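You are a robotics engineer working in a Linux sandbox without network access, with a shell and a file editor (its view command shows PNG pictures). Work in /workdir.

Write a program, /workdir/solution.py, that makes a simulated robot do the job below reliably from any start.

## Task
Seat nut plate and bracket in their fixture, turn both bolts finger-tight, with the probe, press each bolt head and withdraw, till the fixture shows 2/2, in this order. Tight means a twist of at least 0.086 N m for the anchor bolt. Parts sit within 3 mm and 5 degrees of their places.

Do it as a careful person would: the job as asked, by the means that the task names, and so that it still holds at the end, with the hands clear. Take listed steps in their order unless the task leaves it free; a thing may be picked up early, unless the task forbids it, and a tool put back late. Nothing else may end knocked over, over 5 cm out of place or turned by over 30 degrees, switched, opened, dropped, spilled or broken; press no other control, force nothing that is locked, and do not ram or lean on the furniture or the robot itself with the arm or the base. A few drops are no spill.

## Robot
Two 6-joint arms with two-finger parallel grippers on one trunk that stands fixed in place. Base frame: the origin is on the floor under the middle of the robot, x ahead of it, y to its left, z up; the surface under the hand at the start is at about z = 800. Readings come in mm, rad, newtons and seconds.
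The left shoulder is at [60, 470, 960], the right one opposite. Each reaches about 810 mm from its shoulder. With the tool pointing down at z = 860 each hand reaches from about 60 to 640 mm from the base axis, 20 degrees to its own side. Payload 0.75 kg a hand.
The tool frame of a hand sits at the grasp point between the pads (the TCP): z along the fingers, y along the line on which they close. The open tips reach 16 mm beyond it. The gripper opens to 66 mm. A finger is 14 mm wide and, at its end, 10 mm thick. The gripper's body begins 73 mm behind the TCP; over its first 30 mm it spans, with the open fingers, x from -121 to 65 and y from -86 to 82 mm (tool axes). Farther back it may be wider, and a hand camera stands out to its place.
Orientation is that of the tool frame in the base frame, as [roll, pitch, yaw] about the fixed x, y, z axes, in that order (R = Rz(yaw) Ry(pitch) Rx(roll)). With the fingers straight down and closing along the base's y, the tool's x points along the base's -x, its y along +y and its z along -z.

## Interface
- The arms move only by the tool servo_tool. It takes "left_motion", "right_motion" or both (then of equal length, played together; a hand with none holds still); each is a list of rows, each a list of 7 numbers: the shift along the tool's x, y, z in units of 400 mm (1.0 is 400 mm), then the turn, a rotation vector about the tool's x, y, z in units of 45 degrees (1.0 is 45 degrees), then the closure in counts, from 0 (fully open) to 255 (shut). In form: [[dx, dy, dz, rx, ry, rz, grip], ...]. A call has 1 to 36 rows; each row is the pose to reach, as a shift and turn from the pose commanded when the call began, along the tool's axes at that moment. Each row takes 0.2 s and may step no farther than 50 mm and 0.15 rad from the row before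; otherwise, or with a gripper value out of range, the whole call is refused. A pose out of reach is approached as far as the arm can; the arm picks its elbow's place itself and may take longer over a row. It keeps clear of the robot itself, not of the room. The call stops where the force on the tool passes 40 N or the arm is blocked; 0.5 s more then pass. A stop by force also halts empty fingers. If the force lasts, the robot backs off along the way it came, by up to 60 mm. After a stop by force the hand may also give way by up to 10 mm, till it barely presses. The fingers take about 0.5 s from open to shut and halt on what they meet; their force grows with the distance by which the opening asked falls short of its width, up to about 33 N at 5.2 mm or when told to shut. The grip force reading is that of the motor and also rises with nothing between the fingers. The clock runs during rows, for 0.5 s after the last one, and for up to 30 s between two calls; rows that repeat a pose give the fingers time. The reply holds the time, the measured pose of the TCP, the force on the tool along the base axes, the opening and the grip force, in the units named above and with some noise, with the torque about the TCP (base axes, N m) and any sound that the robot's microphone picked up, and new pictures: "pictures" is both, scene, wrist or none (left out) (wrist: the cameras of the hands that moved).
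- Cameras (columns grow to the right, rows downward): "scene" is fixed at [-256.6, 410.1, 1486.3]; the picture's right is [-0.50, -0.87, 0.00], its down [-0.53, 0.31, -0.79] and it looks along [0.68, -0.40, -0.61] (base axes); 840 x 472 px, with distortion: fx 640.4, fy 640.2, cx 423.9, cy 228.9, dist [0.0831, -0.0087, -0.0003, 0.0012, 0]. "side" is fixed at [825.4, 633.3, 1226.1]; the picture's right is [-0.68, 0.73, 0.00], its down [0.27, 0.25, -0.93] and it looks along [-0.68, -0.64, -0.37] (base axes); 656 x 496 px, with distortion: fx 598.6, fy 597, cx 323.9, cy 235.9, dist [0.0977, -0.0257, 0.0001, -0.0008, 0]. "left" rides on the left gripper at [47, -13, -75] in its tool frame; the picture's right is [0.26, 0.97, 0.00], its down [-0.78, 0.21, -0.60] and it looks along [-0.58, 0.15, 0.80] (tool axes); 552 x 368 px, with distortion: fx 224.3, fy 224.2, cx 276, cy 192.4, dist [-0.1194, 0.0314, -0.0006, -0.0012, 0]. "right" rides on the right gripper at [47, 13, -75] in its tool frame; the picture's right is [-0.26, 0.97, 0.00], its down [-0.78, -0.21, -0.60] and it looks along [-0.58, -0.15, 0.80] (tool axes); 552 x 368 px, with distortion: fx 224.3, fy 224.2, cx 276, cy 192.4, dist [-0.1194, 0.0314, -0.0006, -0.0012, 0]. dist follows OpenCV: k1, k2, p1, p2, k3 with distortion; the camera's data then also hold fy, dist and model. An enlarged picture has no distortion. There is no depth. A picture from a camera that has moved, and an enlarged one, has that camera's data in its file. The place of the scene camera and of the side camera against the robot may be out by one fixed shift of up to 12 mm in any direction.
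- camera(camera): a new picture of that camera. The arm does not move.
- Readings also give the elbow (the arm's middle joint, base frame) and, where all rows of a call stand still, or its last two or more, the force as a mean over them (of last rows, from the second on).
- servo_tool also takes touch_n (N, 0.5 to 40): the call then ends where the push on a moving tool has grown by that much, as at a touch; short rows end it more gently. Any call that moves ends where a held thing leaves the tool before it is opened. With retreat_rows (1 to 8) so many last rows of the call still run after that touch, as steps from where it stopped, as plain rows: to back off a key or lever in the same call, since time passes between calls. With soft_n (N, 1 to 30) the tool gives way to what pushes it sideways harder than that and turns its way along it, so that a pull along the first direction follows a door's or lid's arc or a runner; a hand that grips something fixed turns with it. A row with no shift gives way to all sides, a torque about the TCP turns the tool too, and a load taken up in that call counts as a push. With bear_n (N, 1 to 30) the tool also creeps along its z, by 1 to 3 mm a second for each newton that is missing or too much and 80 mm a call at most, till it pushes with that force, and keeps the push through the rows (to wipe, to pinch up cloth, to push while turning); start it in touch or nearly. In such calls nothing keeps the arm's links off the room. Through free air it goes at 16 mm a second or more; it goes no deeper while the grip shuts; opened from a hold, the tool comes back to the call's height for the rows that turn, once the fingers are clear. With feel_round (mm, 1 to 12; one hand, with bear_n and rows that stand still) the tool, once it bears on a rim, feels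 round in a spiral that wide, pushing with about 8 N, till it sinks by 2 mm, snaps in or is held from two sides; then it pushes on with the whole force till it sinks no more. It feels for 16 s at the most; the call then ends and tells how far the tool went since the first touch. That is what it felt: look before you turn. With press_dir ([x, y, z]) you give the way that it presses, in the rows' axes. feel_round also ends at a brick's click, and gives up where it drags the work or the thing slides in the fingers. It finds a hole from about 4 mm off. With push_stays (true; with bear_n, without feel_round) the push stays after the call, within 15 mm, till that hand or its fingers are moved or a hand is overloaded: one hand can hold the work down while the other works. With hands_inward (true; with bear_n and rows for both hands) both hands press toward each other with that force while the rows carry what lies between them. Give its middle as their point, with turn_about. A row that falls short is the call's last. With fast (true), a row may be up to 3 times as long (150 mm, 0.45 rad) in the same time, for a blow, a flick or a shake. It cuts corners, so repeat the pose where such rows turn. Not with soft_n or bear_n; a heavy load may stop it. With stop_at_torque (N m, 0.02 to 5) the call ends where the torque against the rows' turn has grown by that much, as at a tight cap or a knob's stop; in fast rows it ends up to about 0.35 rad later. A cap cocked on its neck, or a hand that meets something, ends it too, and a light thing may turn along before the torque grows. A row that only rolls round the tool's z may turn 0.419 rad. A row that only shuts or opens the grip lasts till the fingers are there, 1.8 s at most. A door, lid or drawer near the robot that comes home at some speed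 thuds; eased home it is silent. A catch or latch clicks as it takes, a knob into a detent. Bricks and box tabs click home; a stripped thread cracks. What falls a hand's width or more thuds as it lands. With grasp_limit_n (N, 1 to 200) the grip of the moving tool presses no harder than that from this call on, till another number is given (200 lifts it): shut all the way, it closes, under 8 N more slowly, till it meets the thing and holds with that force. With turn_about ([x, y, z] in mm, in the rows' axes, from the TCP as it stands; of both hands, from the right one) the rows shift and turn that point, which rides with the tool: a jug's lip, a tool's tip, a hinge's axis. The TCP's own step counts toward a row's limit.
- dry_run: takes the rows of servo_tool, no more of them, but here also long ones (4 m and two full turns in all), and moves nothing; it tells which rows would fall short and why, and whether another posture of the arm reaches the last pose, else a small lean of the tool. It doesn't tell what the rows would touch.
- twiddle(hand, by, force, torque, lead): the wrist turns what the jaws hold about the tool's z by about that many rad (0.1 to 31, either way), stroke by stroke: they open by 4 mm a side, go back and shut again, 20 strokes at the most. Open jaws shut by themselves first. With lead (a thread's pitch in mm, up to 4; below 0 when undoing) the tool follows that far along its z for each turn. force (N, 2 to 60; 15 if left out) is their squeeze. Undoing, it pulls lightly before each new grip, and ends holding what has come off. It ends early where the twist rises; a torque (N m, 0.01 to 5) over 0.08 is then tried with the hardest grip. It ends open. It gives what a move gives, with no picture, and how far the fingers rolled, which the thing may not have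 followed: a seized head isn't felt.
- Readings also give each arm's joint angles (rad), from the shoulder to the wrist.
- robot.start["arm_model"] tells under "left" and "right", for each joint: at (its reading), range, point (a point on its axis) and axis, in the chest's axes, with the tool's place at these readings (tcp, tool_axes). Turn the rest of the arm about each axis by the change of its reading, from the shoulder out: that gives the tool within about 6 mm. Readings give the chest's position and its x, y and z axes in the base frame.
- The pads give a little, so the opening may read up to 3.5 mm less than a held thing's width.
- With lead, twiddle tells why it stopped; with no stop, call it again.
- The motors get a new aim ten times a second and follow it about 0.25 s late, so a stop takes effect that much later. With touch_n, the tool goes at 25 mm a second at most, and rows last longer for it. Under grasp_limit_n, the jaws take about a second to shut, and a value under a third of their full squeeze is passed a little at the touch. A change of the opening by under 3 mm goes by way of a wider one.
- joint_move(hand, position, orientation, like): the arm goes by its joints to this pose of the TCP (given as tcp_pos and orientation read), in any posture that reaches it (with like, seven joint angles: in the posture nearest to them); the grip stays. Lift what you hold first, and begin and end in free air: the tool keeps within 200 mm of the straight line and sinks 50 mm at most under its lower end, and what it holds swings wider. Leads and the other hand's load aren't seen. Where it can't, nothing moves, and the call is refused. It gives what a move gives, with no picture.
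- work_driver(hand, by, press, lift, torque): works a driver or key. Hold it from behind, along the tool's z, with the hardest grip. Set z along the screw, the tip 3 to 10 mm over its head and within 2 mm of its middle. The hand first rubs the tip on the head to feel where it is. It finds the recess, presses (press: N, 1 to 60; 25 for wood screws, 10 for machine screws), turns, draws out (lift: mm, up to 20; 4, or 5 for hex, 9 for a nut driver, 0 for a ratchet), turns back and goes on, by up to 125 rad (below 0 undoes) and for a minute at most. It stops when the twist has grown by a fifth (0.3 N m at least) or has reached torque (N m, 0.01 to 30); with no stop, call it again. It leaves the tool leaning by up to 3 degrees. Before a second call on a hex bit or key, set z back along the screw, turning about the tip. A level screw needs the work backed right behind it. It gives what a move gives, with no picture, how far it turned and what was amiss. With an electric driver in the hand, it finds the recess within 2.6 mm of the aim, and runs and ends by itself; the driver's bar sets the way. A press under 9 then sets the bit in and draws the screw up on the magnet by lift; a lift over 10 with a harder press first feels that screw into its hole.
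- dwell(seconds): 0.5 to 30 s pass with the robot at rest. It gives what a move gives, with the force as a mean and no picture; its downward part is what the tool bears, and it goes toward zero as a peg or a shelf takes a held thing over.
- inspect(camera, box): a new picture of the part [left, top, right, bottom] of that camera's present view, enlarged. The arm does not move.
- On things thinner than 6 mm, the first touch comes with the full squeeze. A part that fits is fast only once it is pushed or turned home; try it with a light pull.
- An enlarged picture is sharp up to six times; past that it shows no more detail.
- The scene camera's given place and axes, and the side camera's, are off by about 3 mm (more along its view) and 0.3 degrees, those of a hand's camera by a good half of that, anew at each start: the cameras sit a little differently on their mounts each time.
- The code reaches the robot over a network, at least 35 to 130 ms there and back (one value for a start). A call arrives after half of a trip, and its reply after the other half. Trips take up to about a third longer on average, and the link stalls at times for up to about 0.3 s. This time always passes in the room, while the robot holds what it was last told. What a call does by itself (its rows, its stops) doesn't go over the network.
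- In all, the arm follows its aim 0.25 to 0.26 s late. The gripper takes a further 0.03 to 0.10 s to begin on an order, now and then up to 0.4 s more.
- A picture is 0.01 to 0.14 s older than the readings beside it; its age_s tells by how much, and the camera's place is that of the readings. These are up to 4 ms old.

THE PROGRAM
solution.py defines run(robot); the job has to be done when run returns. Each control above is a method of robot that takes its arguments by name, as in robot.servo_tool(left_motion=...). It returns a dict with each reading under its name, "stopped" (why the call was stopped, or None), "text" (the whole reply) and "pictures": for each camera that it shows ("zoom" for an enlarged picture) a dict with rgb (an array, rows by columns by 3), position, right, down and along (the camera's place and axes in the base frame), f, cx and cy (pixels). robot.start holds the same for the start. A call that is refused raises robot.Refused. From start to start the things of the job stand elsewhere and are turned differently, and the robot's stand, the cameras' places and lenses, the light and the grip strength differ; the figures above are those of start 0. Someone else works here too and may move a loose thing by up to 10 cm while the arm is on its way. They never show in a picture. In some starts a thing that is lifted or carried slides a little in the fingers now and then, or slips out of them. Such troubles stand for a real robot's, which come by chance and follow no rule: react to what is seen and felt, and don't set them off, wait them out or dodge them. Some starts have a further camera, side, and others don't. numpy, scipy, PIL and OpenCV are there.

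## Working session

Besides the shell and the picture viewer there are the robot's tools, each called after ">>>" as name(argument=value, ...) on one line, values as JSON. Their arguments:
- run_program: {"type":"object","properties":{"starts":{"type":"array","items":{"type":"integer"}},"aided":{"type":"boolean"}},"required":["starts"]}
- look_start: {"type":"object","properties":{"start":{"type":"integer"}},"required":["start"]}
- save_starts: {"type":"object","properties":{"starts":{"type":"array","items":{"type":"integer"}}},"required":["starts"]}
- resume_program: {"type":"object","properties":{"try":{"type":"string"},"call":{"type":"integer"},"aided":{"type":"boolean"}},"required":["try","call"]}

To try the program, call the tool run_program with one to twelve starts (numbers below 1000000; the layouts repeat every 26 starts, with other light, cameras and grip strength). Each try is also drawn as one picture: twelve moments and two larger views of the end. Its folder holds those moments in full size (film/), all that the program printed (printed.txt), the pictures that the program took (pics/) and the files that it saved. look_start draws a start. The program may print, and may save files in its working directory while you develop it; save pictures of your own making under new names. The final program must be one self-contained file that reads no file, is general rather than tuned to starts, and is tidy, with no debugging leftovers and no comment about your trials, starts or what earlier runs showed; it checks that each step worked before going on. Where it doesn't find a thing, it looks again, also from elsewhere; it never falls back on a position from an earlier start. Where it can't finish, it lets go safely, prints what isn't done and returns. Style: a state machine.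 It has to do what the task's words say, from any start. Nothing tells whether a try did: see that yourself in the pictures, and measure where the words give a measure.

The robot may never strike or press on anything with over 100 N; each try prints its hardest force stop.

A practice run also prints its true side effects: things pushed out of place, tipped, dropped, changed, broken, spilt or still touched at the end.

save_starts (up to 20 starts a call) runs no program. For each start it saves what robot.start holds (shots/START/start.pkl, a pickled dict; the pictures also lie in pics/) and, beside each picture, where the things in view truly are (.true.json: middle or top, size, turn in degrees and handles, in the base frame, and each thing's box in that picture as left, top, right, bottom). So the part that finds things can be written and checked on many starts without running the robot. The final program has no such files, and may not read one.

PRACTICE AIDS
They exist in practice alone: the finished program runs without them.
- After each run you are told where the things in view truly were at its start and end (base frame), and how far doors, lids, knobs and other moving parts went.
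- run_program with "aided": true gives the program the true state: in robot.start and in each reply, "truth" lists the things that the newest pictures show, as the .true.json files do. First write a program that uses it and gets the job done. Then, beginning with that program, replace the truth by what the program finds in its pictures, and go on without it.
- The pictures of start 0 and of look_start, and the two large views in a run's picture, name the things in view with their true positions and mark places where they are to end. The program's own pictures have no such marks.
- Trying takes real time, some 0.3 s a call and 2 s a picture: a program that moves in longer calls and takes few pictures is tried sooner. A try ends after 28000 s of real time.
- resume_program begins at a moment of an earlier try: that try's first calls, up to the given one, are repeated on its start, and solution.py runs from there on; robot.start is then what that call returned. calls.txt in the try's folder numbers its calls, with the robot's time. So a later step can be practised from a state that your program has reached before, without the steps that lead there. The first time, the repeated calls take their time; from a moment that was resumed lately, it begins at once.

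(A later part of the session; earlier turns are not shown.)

```bash
cd /workdir && cat src/g_arm.py src/h_eyes.py src/i_bench.py
```

```text
# ---------------------------------------------------------------- moving a soft arm precisely

class Setback(Exception):
    """A step did not work out; the state that it belongs to may be tried again."""


class Stopped(Setback):
    """The robot ended a motion by itself."""


class Arm:
    """An arm that is told true poses. It allows for its joints' offsets and for the slack that their friction leaves.

    `aim` is what the motors were last told. `edges` tells, for each joint, by how much its aim must lead it before
    it moves down or up.
    """
    OPEN = 66.0
    SCATTER = np.array([1.2, 2.0, 2.0, 2.0, 2.2, 2.2]) / 1000
    MOST_BIAS = np.array([15, 45, 35, 15, 20, 15]) / 1000
    DEFT = np.array([0.25, 0.02, 1, 1, 1, 0])      # how readily each joint is used for fine moves
    SUBSETS = np.array(list(itertools.product((False, True), repeat=6)))[1:]

    def __init__(self, robot, side, belief):
        self.robot, self.side, self.belief = robot, side, belief
        self.linkage = Linkage(robot.start, side)
        self.offsets, self.closure, self.held = np.zeros(6), 0.0, None
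        self.q = self.fused(self.read_joints(robot.start), self.read_pose(robot.start))
        self.gap, self.force = robot.start[side + '_finger_gap'], np.zeros(3)
        self.aim, self.edges, self.heading = None, np.zeros((2, 6)), None
        self.forget_aim()
        belief.reset(self, np.diag((np.array([1.0, 1.0, 1.0, 2.5, 2.5, 3.0]) * DEG) ** 2))

    def forget_aim(self):
        sag = self.edges.mean(axis=0) * (0, 0.8, 0.8, 0, 0, 0)
        self.aim, self.edges, self.heading = self.q, sag + np.outer((-1, 1), self.slack(self.q)), np.zeros(6)

    def start_afresh(self):
        """Tells the motors outright to stay where they are, so that their aim is known again."""
        aim, pose = self.q, self.linkage.tool(self.q)
        self.note(self.robot.joint_move(hand=self.side, position=pose[:3, 3].tolist(),
                                        orientation=Rotation.from_matrix(pose[:3, :3]).as_euler('xyz').tolist(),
                                        like=np.insert(aim * self.linkage.senses, 2, 0).tolist()))
        self.forget_aim()
        self.aim = aim

    def slack(self, q):
        """Half the play of each joint; that of the shoulder grows with the arm's reach."""
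        reach = length(self.linkage.frames(q)[4][:2, 3] - self.linkage.shoulder[:2])
        return np.array([1.8, 2 + 0.04 * reach, 6.5, 2.6, 3.2, 2.4]) / 1000

    def read_pose(self, reply):
        axes = Rotation.from_euler('xyz', reply[self.side + '_orientation']).as_matrix()
        return frame(reply[self.side + '_tcp_pos'], *axes.T)

    def read_joints(self, reply):
        return np.delete(reply[self.side + '_joint angles'], 2) * self.linkage.senses

    def fused(self, rough, pose, roughness=0.0008):
        """The joint angles that agree best with rough ones and with a reading of the tool's pose."""
        weights = np.repeat([1 / 0.08, 1 / 0.0008], 3)
        effect, miss = self.linkage.jacobian(rough) * weights[:, None], twist_between(self.linkage.tool(rough), pose) * weights
        return rough + np.linalg.solve(effect.T @ effect + np.eye(6) / roughness ** 2, effect.T @ miss)

    def note(self, reply):
        q = self.fused(self.read_joints(reply), self.read_pose(reply))
        travel = np.minimum(np.abs(q - self.q), 0.5)
        self.belief.loosen(self, np.diag((travel + 0.2 * travel.max()) * (np.array([1, 1.5, 2, 4, 4, 3]) / 1000) ** 2))
        self.q, self.gap, self.force = q, reply[self.side + '_finger_gap'], np.array(reply[self.side + '_force'])
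        return reply

    def correct(self, change):
        self.offsets = self.offsets + change

    @property
    def joints(self):
        return self.q + self.offsets

    @property
    def pose(self):
        return self.linkage.tool(self.joints)

    @property
    def jacobian(self):
        return self.linkage.jacobian(self.joints)

    def send(self, aims, **options):
        """Tells the motors these joint angles in turn, with more rows between those that lie too far apart."""
        steps = []
        for last, aim in zip([self.aim, *aims], aims):
            twist = twist_between(self.linkage.tool(last), self.linkage.tool(aim))
            most = 0.4 if (aim[:5] == last[:5]).all() else 0.135
            steps += list(np.linspace(last, aim, int(max(length(twist[:3]) / 46, length(twist[3:]) / most)) + 2)[1:])
        for first in range(0, len(steps), 36):
            back, piece = inverse(self.linkage.tool(self.aim)), steps[first:first + 36]
            rows = [np.r_[twist_between(np.eye(4), back @ self.linkage.tool(aim)) / np.repeat([400, np.pi / 4], 3),
                          self.closure].tolist() for aim in piece]
            reply = self.note(self.robot.servo_tool(**{self.side + '_motion': rows}, **options))
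            self.aim = piece[-1]
            if reply['stopped']:
                self.forget_aim()
                raise Stopped(f'the {self.side} arm {reply["stopped"]}')

    def play(self, path, touching=False):
        """Runs through true joint angles, a row each, aiming past them by the slack.

        What a joint then still lacks is put down to its friction and load, unless the hand may be touching something.
        """
        for first in range(0, len(path), 24):
            piece = np.array(path[first:first + 24]) - self.offsets
            lead, slack, run, aims = self.aim - self.q, self.slack(self.q), np.zeros(6), []
            for q, step in zip(piece, np.diff(piece, axis=0, prepend=[self.q])):
                edges = self.edges + np.outer((-1, 1), self.slack(q) - slack)
                lead = lead + np.minimum(np.abs(step) / 0.0008, 1) * (np.where(step > 0, edges[1], edges[0]) - lead)
                run = np.where(run * step < 0, 0, run) + step
                aims.append(q + lead)
            self.send(aims + aims[-1:])
            self.edges, moved = edges, np.abs(run) > 0.0008
            self.heading = np.where(moved, np.sign(run), self.heading)
            if not touching:
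                self.learn_edges((piece[-1] - self.q) * moved, run)

    def learn_edges(self, lack, run):
        """Shifts the edge that each joint ran toward; after a long run the other edge follows it."""
        ahead, joints = (run > 0).astype(int), np.arange(6)
        edge = self.edges[ahead, joints] + np.clip(lack, -0.02, 0.02) * np.interp(np.abs(lack), (0.003, 0.012), (0.35, 0.8))
        usual, share = 2 * self.slack(self.q), np.minimum(np.abs(run) / 0.04, 1)
        sign = 2 * ahead - 1
        width = np.clip(sign * (edge - self.edges[1 - ahead, joints]), 0.6 * usual, 1.4 * usual)
        self.edges[ahead, joints], self.edges[1 - ahead, joints] = edge, edge - sign * (width + share * (usual - width))
        bias = self.edges.mean(axis=0)
        self.edges += np.clip(bias, -self.MOST_BIAS, self.MOST_BIAS) - bias

    def paced(self, corners, pace):
        """Joint angles along straight runs between corners, at up to `pace` mm a row, easing in and out."""
        dense = np.vstack([np.linspace(a, b, 12, endpoint=False) for a, b in zip(corners, corners[1:])] + [corners[-1]])
        poses = [self.linkage.tool(q) for q in dense]
        twists = np.array([twist_between(a, b) for a, b in zip(poses, poses[1:])])
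        cost = np.maximum(np.linalg.norm(twists[:, :3], axis=1), 330 * np.linalg.norm(twists[:, 3:], axis=1))
        way = np.r_[0, np.cumsum(cost + 1e-6)]
        steps = np.ones(int(way[-1] / pace) + 2)
        steps[[0, -1]] = 0.5
        marks = np.cumsum(steps) / steps.sum() * way[-1]
        return np.column_stack([np.interp(marks, way, column) for column in dense.T])

    def follow(self, corners, pace, touching=False):
        self.play(self.paced([self.joints, *corners], pace), touching)
        if not touching and length(self.miss(self.linkage.tool(corners[-1]), (0, 0, 0))[:3]) > 20:
            raise Setback(f'the {self.side} arm is held up')

    def glide(self, target, pace=12.0, touching=False):
        """Goes the straight way to a pose."""
        start = self.pose
        twist = twist_between(start, target)
        shares = np.linspace(0, 1, int(length(twist[:3]) / 15) + 2)[1:]
        corners = self.linkage.solve(np.array([nudged(start, share * twist) for share in shares]))
        corners[:, 5] = np.unwrap(np.r_[self.joints[5], corners[:, 5]])[1:]
        self.follow(corners, pace, touching)

    def miss(self, target, point):
        """The twist from the hand to its target, about a point of the hand."""
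        pose = self.pose
        return np.r_[carry(target, point) - carry(pose, point), twist_between(pose, target)[3:]]

    def settle(self, target, point=(0, 0, 10), across=0.6, upward=1.0, degrees=1.0):
        """Closes in on a pose, each time moving just those joints whose scatter is worth it; what is left is nudged."""
        weights, edges = 1 / np.r_[across, across, upward, np.broadcast_to(degrees, 3) * DEG], self.edges.copy()
        for _ in range(5):
            miss = self.miss(target, point) * weights
            if np.abs(miss).max() < 1:
                return
            if (self.jacobian @ (self.edges - edges).mean(axis=0))[2] < -5 and miss[2] * upward < -2:
                self.edges = edges
                raise Setback(f'the {self.side} hand rests on something')
            effect = lever(self.pose[:3, :3] @ point) @ self.jacobian * weights[:, None]
            slack, best = self.slack(self.q), (np.inf, None)
            for subset in self.SUBSETS:
                part, step = effect[:, subset], np.zeros(6)
                step[subset] = np.linalg.solve(part.T @ part + 300 * np.eye(subset.sum()), part.T @ miss)
                scatter = np.hypot(self.SCATTER, 0.25 * slack * (step * self.heading < 0)) * subset
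                cost = ((miss - effect @ step) ** 2).sum() + 0.5 * ((effect * scatter) ** 2).sum()
                best = min(best, (cost, step), key=lambda pair: pair[0])
            self.play([self.joints + best[1] * min(1, 0.03 / max(np.abs(best[1]).max(), 1e-9))])
        for _ in range(4):
            if np.abs(self.miss(target, point) * weights)[:3].max() > 1.3:
                self.nudge(target, point)

    def nudge(self, target, point, touching=False):
        """Brings a point of the hand a little way to its target, sparing the shoulder, which has the most play."""
        effect, miss = (lever(self.pose[:3, :3] @ point) @ self.jacobian)[:3] * self.DEFT, self.miss(target, point)[:3]
        step = np.linalg.solve(effect @ effect.T + 100 * np.eye(3), miss) @ effect * self.DEFT
        self.play(np.linspace(self.joints, self.joints + step, int(length(miss) / 1.5) + 2)[1:], touching)

    def circle(self, point, radius):
        """Swings a point of the hand round its aim, with a little roll; from the wrist, so that the push stays the same."""
        ease = np.array([0.25, 0.02, 0.05, 1, 1, 0])
        effect = (lever(self.pose[:3, :3] @ point) @ self.jacobian)[:3] * ease
        angles = np.linspace(0, 3 * np.pi, 26)
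        radii = radius * np.clip(np.minimum(angles, angles[::-1]) / 1.8, 0, 1)
        ways = np.column_stack([radii * np.cos(angles), radii * np.sin(angles), 0 * angles])
        steps = np.linalg.solve(effect @ effect.T + np.diag([0, 0, 30]), ways.T).T @ effect * ease
        steps[:, 5] = radii / 200 * np.sin(2.5 * angles)
        self.send(list(self.aim + steps[1:]) + [self.aim])

    def roll(self, angle, step=0.39, **options):
        """Turns the last joint alone to this true angle."""
        aim = np.r_[self.aim[:5], angle - self.offsets[5]]
        self.send(list(np.linspace(self.aim, aim, int(abs(aim[5] - self.aim[5]) / step) + 2)[1:]) + [aim] * 2, **options)

    def wait(self, seconds):
        self.note(self.robot.dwell(seconds=seconds))

    def set_gap(self, gap, force=200):
        self.closure = float(np.clip(255 * (1 - gap / self.OPEN), 0, 255))
        self.send([self.aim] * 2, grasp_limit_n=force)


# ---------------------------------------------------------------- cameras, and following things with them

class Camera(Body):
    """A camera, fixed or on a hand. Its pictures are taken enlarged around points of interest."""

    def __init__(self, robot, name, belief, arm=None):
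        super().__init__(name)
        self.robot, self.belief, self.rider = robot, belief, arm
        picture = robot.start['pictures'][name]
        self.size = np.array(picture['rgb'].shape[1::-1])
        self.matrix = np.array([[picture['f'], 0, picture['cx']], [0, picture.get('fy', picture['f']), picture['cy']], [0, 0, 1]])
        self.distortion = np.array(picture.get('dist', np.zeros(5)), float)
        self.local = View.given_camera(picture)
        if arm is not None:
            self.local = inverse(arm.read_pose(robot.start)) @ self.local
        self.given_mount, self.calibrated = self.local, False
        belief.reset(self, spread(9, 0.4) if arm is None else spread(1.8, 0.25))

    def frame_for(self, points, border):
        """The box of the camera's own picture that holds these points, or None if they are out of its sight."""
        local = carry(inverse(self.pose), points)
        flat = np.clip(local[:, :2] / np.maximum(local[:, 2:], 1e-3), -1.6, 1.6)
        pixels = cv2.projectPoints(np.c_[flat, np.ones(len(flat))], np.zeros(3), np.zeros(3), self.matrix, self.distortion)[0][:, 0]
        pad = border * self.matrix[0, 0] / max(local[:, 2].mean(), 50)
        low, high = np.maximum(pixels.min(axis=0) - pad, 0), np.minimum(pixels.max(axis=0) + pad, self.size)
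        if (high - low < 4).any():
            return None
        half = max((high - low) / self.size, key=abs).clip(1 / 6, 1) * self.size / 2
        middle = np.clip((low + high) / 2, half, self.size - half)
        return [int(round(value)) for value in (*(middle - half), *(middle + half))]

    def shoot(self, points=None, border=10):
        box_ = [0, 0, *self.size.tolist()] if points is None else self.frame_for(np.atleast_2d(points), border)
        if box_ is None:
            return None
        picture = self.robot.inspect(camera=self.name, box=box_)['pictures']['zoom']
        if self.rider is not None:
            self.rider.q = self.rider.fused(self.rider.q, View.given_camera(picture) @ inverse(self.given_mount), 0.002)
        view = View(picture, self.pose)
        view.source = self
        return view

    def calibrate(self):
        """Finds where the camera sits on its hand from where it sees the fingers, unless that is known already."""
        if self.calibrated:
            return
        tool, fingers = self.rider.pose, finger_shape(self.rider.gap)
        view = self.shoot(carry(tool, fingers.corners[fingers.corners[:, 2] > 0]), 14)
        view.camera = self.local
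        links = [(self, -lever(-self.local[:3, 3]))]
        doubt = self.belief.doubt(links) + spread(0.3, 0.1)
        rough = view.search(fingers, [np.eye(4)], 6)
        fit = view.refine(fingers, rough[0].pose, np.eye(4), doubt, 3) if rough else Fit(None)
        self.calibrated = fit.support > 0.6
        say('   CALIB', self.name, fit.support)
        if self.calibrated:
            self.belief.learn(links, doubt, twist_between(np.eye(4), fit.pose), fit.information)


# ---------------------------------------------------------------- the bench: its things, and the room between them

FRONT, BACK, RIGHT_END, LEFT_END = -117.5, 152.0, -450.0, 520.0     # the free strip of the bench, about the fixture
FURNITURE = Shape([box((FRONT, 600), (-570, 1200), (-40, 0)), box((BACK + 2, 600), (-290, 290), (0, 12)),
                   box((172, 600), (-570, 1200), (0, 64)), box((220, 280), (-280, -205), (0, 130)),
                   box((220, 280), (205, 280), (0, 130)), box((200, 600), (560, 1200), (0, 420))], 200)
ROBOT_BEAM = Shape([box((-200, 195), (-640, 640), (600, 845))], 200)
UNSEEN = {shape: Shape([box((215, 1000), (-1000, 1000), (600, TABLE + shape.high[2] + 10))], 400)
          for shape in (PLATE, BRACKET, BOLT, PROBE)}               # the room that a thing of unknown place may take up


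def lattice(x, y, z, step):
    """Points on the faces of a box."""
    points = np.array(list(itertools.product(*(np.linspace(a, b, int(abs(b - a) / step) + 2) for a, b in (x, y, z)))))
    return points[((points == points.min(axis=0)) | (points == points.max(axis=0))).any(axis=1)]


def hand_cloud():
    """Rows of point, wanted clearance, and the side to which the point moves as the fingers open."""
    rows = []
    for z, half, thick in ((16.2, 7.5, 9.7), (12, 7.5, 9.7), (8, 7.5, 9.7), (3, 7.5, 9.7), (-3, 7.5, 9.7), (-8, 7.5, 9.7),
                           (-13, 8.5, 23.5), (-20, 18.5, 23.5), (-28, 18.5, 23.5), (-35, 18.5, 23.5), (-42, 27, 25.5),
                           (-56, 27, 25.5), (-70, 27, 25.5)):
        outline = np.unique(lattice((-half, half), (0 if z > -10 else 3, thick), (z, z), 4 if z > -15 else 8), axis=0)
        rows += [(x, side * y, z, np.interp(z, (-60, -30, 0), (4, 1.6, 1.6)), side) for x, y, _ in outline for side in (1, -1)]
    for x, y, z in (((-40, 30), (-86, 86), (-110, -73)), ((25, 66), (-32, 32), (-110, -72)),
                    ((-122, -35), (-40, 40), (-165, -88)), ((-45, 35), (-45, 45), (-200, -110))):
        rows += [(*point, 7, 0) for point in lattice(x, y, z, 19)]
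    return np.array(rows)


HAND = hand_cloud()


class Bench:
    """Knows where the things are, keeps that up from pictures, and tells how much room a motion has."""

    def __init__(self, belief):
        self.belief = belief
        self.fixture, self.holder, self.block = Body('fixture', FIXTURE), Body('holder', HOLDER), Body('block', BLOCK)
        self.plate, self.bracket, self.probe = Body('nut plate', PLATE), Body('bracket', BRACKET), Body('probe', PROBE)
        self.bolts = [Body('first bolt', BOLT), Body('second bolt', BOLT)]
        self.loose = [self.probe, self.bracket, self.plate, *self.bolts]
        self.things = [self.fixture, self.holder, self.block, *self.loose]

    def set_down(self, thing, pose, mm, degrees):
        if thing.rider is not None:
            thing.rider.held = None
        thing.local, thing.rider, thing.examined = pose, None, False
        self.belief.reset(thing, spread(mm, degrees), () if thing is self.fixture else self.fixture.links(pose[:3, 3]))

    def settle_at(self, thing, pose):
        """Takes a well seen pose; if it is near one of rest on the bench, that is what it is."""
        shape = thing.shape
        tilt = min(STANCES.get(shape, (0,)), key=lambda tilt: abs(tilt - tilt_of(pose)))
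        rest = unspun(shape, resting(shape, *carry(pose, shape.middle)[:2], heading_of(pose), tilt), pose)
        misses = carry(rest, shape.corners) - carry(pose, shape.corners)
        if np.linalg.norm(misses * (1, 1, 0.65), axis=1).max() < 3 + shape.radius / 40 and abs(tilt - tilt_of(pose)) < 10 * DEG:
            self.set_down(thing, rest, (1.5, 1.5, 0.4), (0.3, 0.3, 2) if tilt % np.pi == 0 else 2)
        else:
            self.set_down(thing, pose, 1.0, 60 / shape.radius)
        thing.examined = True

    def level(self, thing, height):
        """Takes a thing to stand upright on the fixture at this height."""
        heading = np.arctan2(thing.pose[1, 0], thing.pose[0, 0])
        self.set_down(thing, resting(thing.shape, *thing.middle[:2], heading, 0, TABLE + height), (0.8, 0.8, 0.5), (0.2, 0.2, 40 / thing.shape.radius))
        thing.examined = True

    def fix(self, thing, height):
        self.level(thing, height)
        self.loose.remove(thing)

    def holds(self, point):
        x, y, z = carry(inverse(self.fixture.pose), point)
        return FRONT - 3 < x < BACK + 22 and RIGHT_END < y < LEFT_END and -10 < z < 160

    def admits(self, thing, pose, depth):
        """Whether a thing at this pose would sink into nothing by more than that depth; a shank may be in a hole."""
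        for shape, place in self.obstacles([thing]):
            in_hole = thing.shape is BOLT and shape in (PLATE, BRACKET, BLOCK)
            cloud = carry(pose, thing.shape.cloud[thing.shape.cloud[:, 2] >= (SHANK if in_hole else -1)])
            if shape not in (HOLDER, *UNSEEN.values()) and self.clearance(cloud, np.full(len(cloud), -depth), [(shape, place)]) < 0:
                return False
        return True

    @staticmethod
    @contextlib.contextmanager
    def without(thing):
        """For planning: as if a thing were not there."""
        before, thing.local, thing.examined = (thing.local, thing.examined), None, True
        try:
            yield
        finally:
            thing.local, thing.examined = before

    def let_fall(self, thing):
        """Takes a thing that has left a hand to lie straight below, on whatever is there."""
        self.set_down(thing, thing.pose, 5, 5)
        while thing.middle[2] > TABLE and self.admits(thing, shift(0, 0, -3) @ thing.pose, 1):
            thing.local = shift(0, 0, -3) @ thing.pose

    def lose(self, thing):
        self.set_down(thing, thing.pose, 1, 1)
        thing.last_seen, thing.local = thing.middle, None

    def take_up(self, thing, arm, local):
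        thing.local, thing.rider, arm.held = local, arm, thing
        self.belief.reset(thing, spread((1.0, 0.8, 1.0), (1, 1, 5)) if thing.shape is BOLT else spread((1.5, 0.8, 1.5), (3, 4, 3)))

    def note_swing(self, thing, view):
        """Takes it in if a picture shows that a held thing has swung about the line between the pads."""
        shape, believed, pads = thing.shape, thing.pose, thing.rider.pose @ shift(0, 0, 13)
        widest, spins = (56 * DEG, np.arange(4) * 15 * DEG) if shape is BOLT else (21 * DEG, (0,))
        poses = [pads @ turn(Y * swing) @ inverse(pads) @ believed @ turn(Z * spin)
                 for swing in np.linspace(-widest, widest, 15) for spin in spins]
        fits = [view.refine(shape, fit.pose, fit.pose, spread((1.5, 0.7, 1.5), (2, 4, 4), pads), 1.5)
                for fit in view.search(shape, poses, 5)[:4]]
        best = max(fits, key=lambda fit: fit.evidence, default=Fit(believed))
        unswung = view.locate(shape, believed, spread(1.0, (1, 1, 10 if shape is BOLT else 1), believed))
        say('   SWING', thing.name, '%.2f -> %.2f x%.2f' % (unswung.support, best.support, best.evidence / max(unswung.evidence, 1e-3)), tw(twist_between(believed, best.pose)))
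        if best.support > 0.54 and best.evidence > (1.6 if shape is BOLT else 1.25) * unswung.evidence:
            say('   SWUNG')
            self.take_up(thing, thing.rider, inverse(thing.rider.pose) @ best.pose)

    def blockers(self, view, seen=None):
        """What may stand between a camera and a thing."""
        found = [(thing.shape, thing.pose, 0.6) for thing in self.things if thing.found and thing is not seen]
        arm = view.source.rider
        return found + ([] if arm is None else [(finger_shape(arm.gap, whole=True), arm.pose, 0.8)])

    def track(self, thing, view, least=0.45):
        """Fits a thing near where it is expected; a good fit goes into the belief."""
        if view is None:
            return False
        view.camera, view.blockers = view.source.pose, self.blockers(view, thing)
        expected = thing.pose
        origin = expected[:3, 3]
        links = thing.links(origin) + [(part, -link) for part, link in view.source.links(origin)]
        doubt = self.belief.doubt(links) + view.vagueness(thing.shape, expected)
        if thing.shape is BOLT:     # the top of its head shows well, its flange and so its tilt don't
            about_top = lever(-BOLT_TOP * expected[:3, 2])
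            doubt += about_top @ spread(0, (5, 5, 0), expected) @ about_top.T
        fit = view.locate(thing.shape, expected, doubt)
        if fit.support < least or fit.seen < 0.1:
            return False
        self.belief.learn(links, doubt, twist_between(expected, fit.pose), fit.information)
        view.camera = view.source.pose
        return True

    def obstacles(self, without=()):
        fixed = [(ROBOT_BEAM, np.eye(4))] + ([(FURNITURE, self.fixture.pose)] if self.fixture.found else [])
        fixed += [(UNSEEN[thing.shape], np.eye(4)) for thing in self.loose if thing.rider is None and not thing.examined]
        return fixed + [(thing.shape, thing.pose) for thing in self.things
                        if thing.found and thing.rider is None and thing not in without]

    @staticmethod
    def clearance(points, wanted, obstacles, enough=12.0):
        """By how much the points clear the obstacles beyond what each of them wants, counted up to `enough`."""
        least = enough
        for shape, pose in obstacles:
            local = carry(inverse(pose), points)
            near = np.maximum(shape.low - local, local - shape.high).max(axis=1) < wanted + least
            for solid in shape.solids if near.any() else ():
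                close = np.flatnonzero(near)
                close = close[np.maximum(solid.low - local[close], local[close] - solid.high).max(axis=1) < wanted[close] + least]
                if len(close):
                    least = min(least, (solid.distance(local[close]) - wanted[close]).min())
        return least

    @staticmethod
    def arm_cloud(arm, q, gap, held=None):
        """Points of an arm, its hand and what that holds, with the clearance that each wants."""
        frames = arm.linkage.frames(q)
        elbow, wrist = frames[2][:3, 3], frames[4][:3, 3]
        links = np.vstack([np.linspace((arm.linkage.shoulder + elbow) / 2, elbow, 6), np.linspace(elbow, wrist, 12)])
        points = [carry(frames[-1], HAND[:, :3] + np.outer(HAND[:, 4], Y * gap / 2)), links]
        wanted = [HAND[:, 3], np.full(len(links), 45.0)]
        if held is not None:
            points.append(carry(frames[-1] @ held.local, held.shape.cloud))
            wanted.append(np.full(len(held.shape.cloud), 1.0))
        return np.vstack(points), np.concatenate(wanted)
```

```bash
cd /workdir && cat src/j_planner.py
```

```text
# ---------------------------------------------------------------- choosing grasps and ways

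DOWN = np.diag([-1.0, 1.0, -1.0, 1.0])
TIPS, HEAD_GRIP, TURNING_GAP = 16.2, 20.5, 23.0      # the fingers' ends on the tool; their height and gap at a bolt
LEANS = np.arange(-8, 9) * 8 * DEG

# where the pads go, how far behind the fingers' ends, the width there, a cost, the room for each finger on letting go
SPOTS = {PLATE: [((0, y, z), depth, 23.8, abs(y) / 6 + cost, 3.5)
                 for y in (0, -12, 12, -30, 30) for z, depth, cost in ((8.5, 5, 0), (9.5, 3, 1))],
         BRACKET: [((29.5, y, z), 4, 3, abs(y) / 6 + (z - 26) / 1.5, 3) for y in (0, -12, 12) for z in (26, 28, 30, 32)],
         BOLT: [((0, 0, 23.2), 5.3, 16, -1, 3.5), ((0, 0, 23.2), 3.5, 16, 0, 3.5), ((0, 0, 23.5), 2, 16, 1.2, 3.5),
                ((0, 0, 5), 4.5, 9.8, 2, 4), ((0, 0, 17), 4.5, 22, 7, 3)],
         PROBE: [((0, 0, z), 6, 34, cost, 5) for z, cost in ((140, 0), (165, 1.5), (110, 1.5))]}
END_TO_END = [((0, 0, 13.5), 5, 28.5, 9, 3)]        # serves only to draw a lying bolt away from what it lies beside


class Grasp:
    """The tool's pose in a thing's frame, the thing's width there, and the room that each finger gets on letting go.

    A round thing is laid down with a `spin` about its z that keeps the fingers level.
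    """

    def __init__(self, shape, hold, width, cost, release):
        self.hold, self.width, self.cost, self.release = hold, width, cost, release
        self.endwise, across = abs(hold[2, 1]) > 0.7, np.cross(hold[:3, 1], Z)
        x, y, _ = hold[:3, 2] if self.endwise else across * np.copysign(1, across @ hold[:3, 2])
        self.spin = turn(-Z * np.arctan2(y, x) * (shape in STANCES))


class Leg:
    """One pick and place: the thing, the arm, its grasp and opening, the goal, and whether that is a stop on the bench."""

    def __init__(self, cost=np.inf, thing=None, arm=None, grasp=None, opening=None, goal=None):
        self.cost, self.thing, self.arm, self.grasp, self.opening, self.goal = cost, thing, arm, grasp, opening, goal
        self.interim = False


def grasps_on(shape, pose):
    """The ways to grip a thing that lies so: the fingers close level, and the tool may lean about that line."""
    axis = pose[:3, 2]
    if shape in (PLATE, BRACKET):
        closings = [pose[:3, 0], -pose[:3, 0]]
    elif abs(axis[2]) > np.cos(25 * DEG):
        closings = [pose[:3, :3] @ (np.cos(a), np.sin(a), 0) for a in np.arange(0, 360, 30) * DEG]
    else:
        across = unit(np.cross(Z, axis))
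        closings = [across, -across] + [np.cross(across, Z), np.cross(Z, across)] * (shape is BOLT)
    found, back = [], inverse(pose)
    for closing, lean in itertools.product(closings, LEANS):
        approach = turn(closing * lean)[:3, :3] @ unit(closing[2] * closing - Z)
        axes = np.cross(closing, approach), closing, approach
        for point, depth, *rest in END_TO_END if abs(closing @ axis) > 0.7 else SPOTS[shape]:
            at_head = shape is BOLT and point[2] > HEAD_GRIP
            off_flange = np.clip(7 * axes[0] @ axis, -3.5, 3.5) * at_head
            found.append(Grasp(shape, back @ frame(carry(pose, point), *axes) @ shift(off_flange, 0, depth - TIPS), *rest))
    return found


def turned_copies(shape, pose):
    """The poses in which a thing serves equally well."""
    count = {PLATE: 2, BRACKET: 1}.get(shape, 24)
    return np.array([pose @ turn(Z * 2 * np.pi * k / count) for k in range(count)])


class Planner:
    """Weighs grasps, places and ways by a cost: about 1 for a slight drawback, infinite for what can't be done."""
    EXTRA_LEG = 5.0
    CORNERS = np.array([(x, y, z) for x, y, z in ((66, 32, -72), (-122, 40, -88), (30, 86, -73), (-40, 86, -73))
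                        for y in (y, -y)])

    def __init__(self, bench, arms):
        self.bench, self.arms = bench, arms

    def strain(self, arm, tools, upright=1.0):
        """How ill these poses suit an arm: by their lean, its stretch and its joints' ends. Out of reach is infinite."""
        linkage = arm.linkage
        q = linkage.solve(tools) - arm.offsets
        spare = np.minimum(linkage.spare_reach(tools), linkage.spare_reach(shift(0, 0, 25) @ tools))
        lean = np.arccos(np.clip(-tools[..., 2, 2], -1, 1))
        lowest = (tools[..., 2, :3] @ self.CORNERS.T).min(axis=-1) + tools[..., 2, 3]
        cost = upright * (lean / 0.45) ** 2 + (np.maximum(75 - spare, 0) / 42) ** 2 + (q[..., 5] / 2.4) ** 4 + (q[..., 3] / 1.5) ** 2
        cost += (np.maximum(0.65 - q[..., 4], 0) / 0.17) ** 2 + (np.maximum(30 - spare, 0) / 6) ** 2
        unfit = (spare < 10) | (q[..., 4] < 0.3) | ((q < linkage.low + 0.15) | (q > linkage.high - 0.15)).any(axis=-1)
        wrist = linkage.to_wrist(tools)
        cramped = (wrist[..., 0] < 30) | (np.hypot(wrist[..., 0], wrist[..., 1]) < 120)
        return np.where(unfit | cramped | (lowest < TABLE + 7), np.inf, cost)

    def room(self, arm, q, gap, obstacles, held=None, enough=12.0):
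        return self.bench.clearance(*self.bench.arm_cloud(arm, q, gap, held), obstacles, enough)

    def tightness(self, arm, tool, gap, obstacles, grace=0.0):
        """A cost for the little room that a hand has at a pose, above it, and on its way back from it."""
        least = np.inf
        for pose in (tool, tool @ shift(0, 0, -18), tool @ shift(0, 0, -45), shift(0, 0, 25) @ tool):
            points, wanted = self.bench.arm_cloud(arm, arm.linkage.solve(pose), gap)
            if self.bench.clearance(points, wanted, obstacles, 0.1) < -grace:
                return np.inf
            high = points[:, 2] > tool[2, 3] - 4
            least = min(least, self.bench.clearance(points[high], wanted[high], obstacles, 8))
        return ((8 - least) / 5) ** 2

    def opening(self, arm, shape, pose, grasp, obstacles):
        """How wide to open for a grasp, and what it costs."""
        tool = pose @ grasp.hold
        points, _ = self.bench.arm_cloud(arm, arm.linkage.solve(tool), grasp.width + 3.5)
        if self.bench.clearance(points, np.full(len(points), 1.0), [(shape, pose)], 0.1) < 0:
            return np.inf, None
        for room, cost in ((8, 0), (4, 1.5), (2.5, 6)):
            cost += self.tightness(arm, tool, grasp.width + 2 * room, obstacles)
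            if cost < np.inf:
                return cost, grasp.width + 2 * room
        return np.inf, None

    def best_end(self, arm, grasp, goals, obstacles, extra, bound=np.inf, grace=0.0):
        """The goal, of several, at which this grasp costs least, and that cost."""
        goals = goals @ grasp.spin
        tools = goals @ grasp.hold
        costs, best = self.strain(arm, tools) + extra, (bound, None)
        for index in np.argsort(costs)[:24]:
            if costs[index] >= best[0]:
                break
            cost = costs[index] + self.tightness(arm, tools[index], grasp.width + 2 * grasp.release, obstacles, grace)
            if cost < best[0]:
                best = cost, goals[index]
        return best if best[1] is not None else (np.inf, None)

    def direct(self, thing, pose, goals, extra=0.0, bound=40.0):
        """The cheapest single pick and place from a pose to any of the goals."""
        grasps, obstacles = grasps_on(thing.shape, pose), self.bench.obstacles([thing])
        holds, options = np.array([grasp.hold for grasp in grasps]), []
        for arm in self.arms:
            starts = self.strain(arm, pose @ holds) + [grasp.cost for grasp in grasps]
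            starts += 0.1 * np.abs(arm.linkage.solve(pose @ holds) - arm.joints).max(axis=1)
            for index in np.flatnonzero(starts < bound):
                end = (self.strain(arm, goals @ (grasps[index].spin @ holds[index])) + extra).min()
                options.append((starts[index] + end, starts[index], arm, grasps[index]))
        best = Leg(bound)
        for least, start, arm, grasp in sorted(options, key=lambda option: option[0]):
            if least >= best.cost:
                break
            cost, opening = self.opening(arm, thing.shape, pose, grasp, obstacles)
            if least + cost < best.cost:
                end, goal = self.best_end(arm, grasp, goals, obstacles, extra, best.cost - start - cost)
                if goal is not None:
                    best = Leg(start + cost + end, thing, arm, grasp, opening, goal)
        return best if best.arm else Leg()

    def end_for(self, thing, goals, extra=0.0):
        """The best of the goals for a thing as it now sits in the hand, or None."""
        grasp = Grasp(thing.shape, inverse(thing.local), thing.rider.gap, 0, 3)
        return self.best_end(thing.rider, grasp, goals, self.bench.obstacles(), extra, grace=1.5)[1]

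    def free_places(self, thing, tilt):
        """Poses in which a thing can rest on the bench, clear of the others and of its edge, and how cramped each is."""
        shape, fixture = thing.shape, self.bench.fixture.pose
        obstacles = [pair for pair in self.bench.obstacles([thing]) if pair[0] is not FURNITURE]
        count = 1 if tilt == 0 and shape in STANCES else 12
        stances = [resting(shape, 0, 0, 2 * np.pi * k / count, tilt) for k in range(count)]
        margin, edge = (20, 45) if shape in STANCES else (12, 15)
        places, costs = [], []
        for x, y in itertools.product(range(-70, 111, 36), range(-260, 441, 40)):
            spot = carry(fixture, (x, y, 0))
            above = spot + np.outer((40, 100), Z)
            cramped = ((110 - self.bench.clearance(above, np.array([-50.0, 0.0]), obstacles, 110)) / 35) ** 2 + (max(x, 0) / 110) ** 2
            for stance in stances:
                pose = shift(*spot[:2], 0) @ stance
                cloud = carry(pose, shape.cloud)
                depth = carry(inverse(fixture), cloud)[:, 0]
                if FRONT + edge < depth.min() and depth.max() < BACK - margin:
                    if self.bench.clearance(cloud, np.full(len(cloud), margin), obstacles, 0.1) > 0:
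                        places += [pose @ turn(Z * k * np.pi / 6) for k in range(12 // count)]
                        costs += [cramped] * (12 // count)
        return np.array(places).reshape(-1, 4, 4), np.array(costs)

    def onward_costs(self, thing, places, goals, extra):
        """For each place, a low estimate of the cost of going on from there to the goals, or to a better stance."""
        grasps, obstacles = grasps_on(thing.shape, places[0]), self.bench.obstacles([thing])
        holds, best = np.array([grasp.hold for grasp in grasps]), np.full(len(places), np.inf)
        for arm in self.arms:
            if goals is None:
                ends = self.strain(arm, (places @ inverse(places[0]) @ self.righted(places[0]))[:, None] @ holds) + self.EXTRA_LEG
            else:
                ends = np.array([self.best_end(arm, grasp, goals, obstacles, extra, 15)[0] for grasp in grasps])
            best = np.minimum(best, (self.strain(arm, places[:, None] @ holds) + ends + [g.cost for g in grasps]).min(axis=1))
        return best

    @staticmethod
    def righted(pose):
        """A bolt that lies head down, tipped over its flange to lie head up."""
        return resting(BOLT, *carry(pose, BOLT.middle)[:2], heading_of(pose), BOLT_HEAD_UP)

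    def relay(self, thing, goals, extra, tilt, bound):
        """The first leg of a way to the goals by a stop on the bench in this stance."""
        (places, cramped), best, final = self.free_places(thing, tilt), Leg(bound), tilt < 90 * DEG
        if not len(places):
            return Leg()
        onward = self.onward_costs(thing, places, goals if final else None, extra) + cramped + self.EXTRA_LEG
        for _ in range(25):
            leg = self.direct(thing, thing.pose, places, onward, bound=best.cost - 1.5)
            if leg.arm is None:
                break
            apart = np.abs(places - leg.goal)[:, :, 2 * (thing.shape in STANCES):].sum(axis=(1, 2))
            index = int(apart.argmin())
            if final:
                cost = self.direct(thing, leg.goal, goals, extra).cost + self.EXTRA_LEG
            else:
                cost = self.direct(thing, leg.goal, self.righted(leg.goal)[None]).cost + 2 * self.EXTRA_LEG
            leg.cost, leg.interim = leg.cost - onward[index] + cramped[index] + cost, True
            best = min(best, leg, key=lambda leg: leg.cost)
            alike = (np.linalg.norm(places[:, :3, 3] - leg.goal[:3, 3], axis=1) < 45) & (places[:, :3, 2] @ leg.goal[:3, 2] > 0.8)
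            onward[alike] += min(cost + cramped[index] - onward[index], 4)
            onward[apart < 1e-3] = np.inf
        return best if best.arm else Leg()

    def best_relay(self, thing, goals, extra, best):
        """A leg to a stop on the bench, in any stance that leads on, if that beats the best leg so far."""
        tilt = tilt_of(thing.pose)
        for stance in STANCES[BOLT][:3] if thing.shape is BOLT else (0,):
            if best.cost > self.EXTRA_LEG + 3 and tilt - 90 * DEG < stance <= max(tilt + 10 * DEG, BOLT_HEAD_UP * (tilt > 20 * DEG)):
                best = min(best, self.relay(thing, goals, extra, stance, min(best.cost, 60)), key=lambda leg: leg.cost)
        return best

    def out_of_the_way(self, thing, tilt=0.0, needed=()):
        """Free places for a thing, and what each costs by how near it lies to the work and to spots that are needed."""
        places, costs = self.free_places(thing, tilt)
        apart = 240 if thing.shape is PROBE else 60 + thing.shape.radius
        others = [other.middle for other in [self.bench.fixture, *self.bench.loose] if other is not thing and other.found]
        for spot, distance, unit_length in [(spot, apart, 50) for spot in others] + [(spot, max(apart, 150), 20) for spot in needed]:
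            costs = costs + (np.maximum(distance - np.linalg.norm(places[:, :2, 3] - spot[:2], axis=1), 0) / unit_length) ** 2
        return places, costs

    def aside(self, thing, *needed):
        """The leg that takes a thing out of the way."""
        tilt = nearest_stance(thing.pose) if thing.shape is BOLT else 0.0
        places, costs = self.out_of_the_way(thing, tilt, needed)
        leg = self.direct(thing, thing.pose, places, costs) if len(places) else Leg()
        leg.interim = True
        return leg

    def next_leg(self, thing, goals, extra):
        """The next pick and place toward the goals: straight there, by way of the bench, or clearing something away."""
        best = self.direct(thing, thing.pose, goals, extra)
        others = [other for other in self.bench.loose if other is not thing and other.found]
        others.sort(key=lambda other: length(other.middle - thing.middle) - other.shape.radius)
        for other in others if best.cost > self.EXTRA_LEG + 3 else ():
            with self.bench.without(other):
                freed = self.direct(thing, thing.pose, goals, extra, min(best.cost - self.EXTRA_LEG, 14))
            leg = self.aside(other, thing.middle) if freed.arm else Leg()
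            if leg.arm:
                return leg
        best = self.best_relay(thing, goals, extra, best)
        for other in others:
            if best.arm is None:
                with self.bench.without(other):
                    freed = self.best_relay(thing, goals, extra, self.direct(thing, thing.pose, goals, extra))
                best = self.aside(other, thing.middle, freed.goal[:3, 3]) if freed.arm else best
        for other in sorted(others, key=lambda other: other.shape is not PROBE):
            spots = [thing.middle] + [goals[0][:3, 3]] * (other.shape is PROBE)
            if best.arm is None and min(length((other.middle - spot)[:2]) for spot in spots) < 100 + other.shape.radius:
                best = self.aside(other, *spots)
        return best

    def pushing(self, thing, strokes):
        """The arm, and the first and last pose of its shut fingers, for the best of some strokes that has room."""
        obstacles, options = self.bench.obstacles([thing]), []
        attitudes = np.array([turn(Z * heading) @ turn(Y * lean) @ DOWN @ shift(0, 0, -TIPS - 4 * np.sin(abs(lean)))
                              for heading in np.arange(12) * 30 * DEG for lean in LEANS[4:13]])
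        for arm, (cost, first, last) in itertools.product(self.arms, strokes):
            ends = shift(first) @ attitudes, shift(last) @ attitudes
            costs = cost + np.maximum(*(self.strain(arm, tools, upright=3) for tools in ends))
            options += [(cost, arm, *tools) for cost, *tools in zip(costs, *ends) if cost < np.inf]
        for _, arm, *tools in sorted(options, key=lambda option: option[0]):
            if all(self.room(arm, arm.linkage.solve(shift(0, 0, 3) @ tool), 0, obstacles, enough=1) > 0.5 for tool in tools):
                return arm, *tools
        raise Setback(f'no finger gets at the {thing.name}')

    def turning(self, bolt):
        """How to turn a standing bolt: the cost, the arm, the tool's pose about its tips, and the free ends of its roll."""
        obstacles, tips = self.bench.obstacles([bolt]), carry(bolt.pose, (0, 0, HEAD_GRIP))
        rolls, best = np.linspace(-2.6, 2.6, 27), (np.inf, None, None, None)
        for arm, lean in itertools.product(self.arms, np.arange(0, 8, 1.5) * DEG):
            attitude = turn(unit(np.cross(Z, arm.linkage.shoulder - tips)) * lean) @ DOWN
            tool = shift(tips) @ attitude @ shift(0, 0, -TIPS)
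            spare = arm.linkage.spare_reach(tool)
            cost = (max(50 - spare, 0) / 15) ** 2 + (lean / (3 * DEG)) ** 2
            if spare < 8 or cost >= best[0]:
                continue
            q = arm.linkage.solve(shift(0, 0, TABLE + BOLT_HOME - bolt.pose[2, 3]) @ tool)
            free = [self.room(arm, np.r_[q[:5], roll], TURNING_GAP, obstacles, enough=1) > -2 for roll in rolls]
            runs = [rolls[list(run)] for is_free, run in itertools.groupby(range(len(rolls)), free.__getitem__) if is_free]
            run = max(runs, key=len, default=[0])
            cost += 12 / max(run[-1] - run[0], 1e-3)
            if len(run) > 5 and cost < best[0]:
                best = cost, arm, attitude, (run[0], run[-1])
        return best

    def route(self, arm, target):
        """Joint angles along a way to a pose: straight, as low as has room, and drawn in toward the shoulder if need be."""
        linkage, obstacles = arm.linkage, self.bench.obstacles()
        margin = 11.0 if arm.held else 24.0
        first, last = arm.joints, linkage.solve(target, spare=3)
        ends = linkage.tool(first), linkage.tool(last)

        def room(q):
            return self.room(arm, q, arm.gap, obstacles, arm.held, margin)

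        def raised(index, height, pull):
            pose = linkage.tool(first + shares[index] * (last - first))
            spot = ends[0][:3, 3] + shares[index] * (ends[1][:3, 3] - ends[0][:3, 3])
            inward = unit((linkage.shoulder - spot) * [1, 1, 0]) * pull * min(1, 4 * shares[index], 4 - 4 * shares[index])
            q = linkage.solve(shift(spot + inward + Z * height - pose[:3, 3]) @ pose, spare=8)
            rolled = first[5] + shares[index] * (last[5] - first[5])
            return np.r_[q[:5], np.clip(rolled + wrapped(q[5] - rolled), -2.97, 2.97)]

        at_ends = room(first), room(last)
        if at_ends[1] < -1:
            raise Setback(f'the {arm.side} arm has no room where it is to go')
        way = max(length(ends[1][:3, 3] - ends[0][:3, 3]), 130 * np.abs(last - first)[3:].max())
        shares = np.linspace(0, 1, int(way / 14) + 2)
        wanted = np.minimum(margin, np.minimum(at_ends[0] + 0.3 * way * shares, at_ends[1] + 0.3 * way * (1 - shares))) - 1
        best = (-np.inf, None)
        for pull in (0, 70, 150):
            heights = np.zeros(len(shares))
            for index in range(1, len(shares) - 1):
                while heights[index] < 260 and room(raised(index, heights[index], pull)) < wanted[index]:
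                    heights[index] += 7 + 0.25 * heights[index]
            heights = np.minimum(np.maximum.accumulate(heights), np.maximum.accumulate(heights[::-1])[::-1])
            heights = np.max([np.pad(heights, 2)[k:k + len(heights)] for k in range(5)], axis=0)
            path = [raised(index, height, pull) for index, height in enumerate(heights)]
            lack = min(room(q) - want for q, want in zip(path, wanted))
            best = max(best, (lack, path + [last]), key=lambda pair: pair[0])
            if lack > -2:
                break
        if best[0] < 3 - margin:
            raise Setback(f'the {arm.side} arm has no free way')
        return best[1]
```

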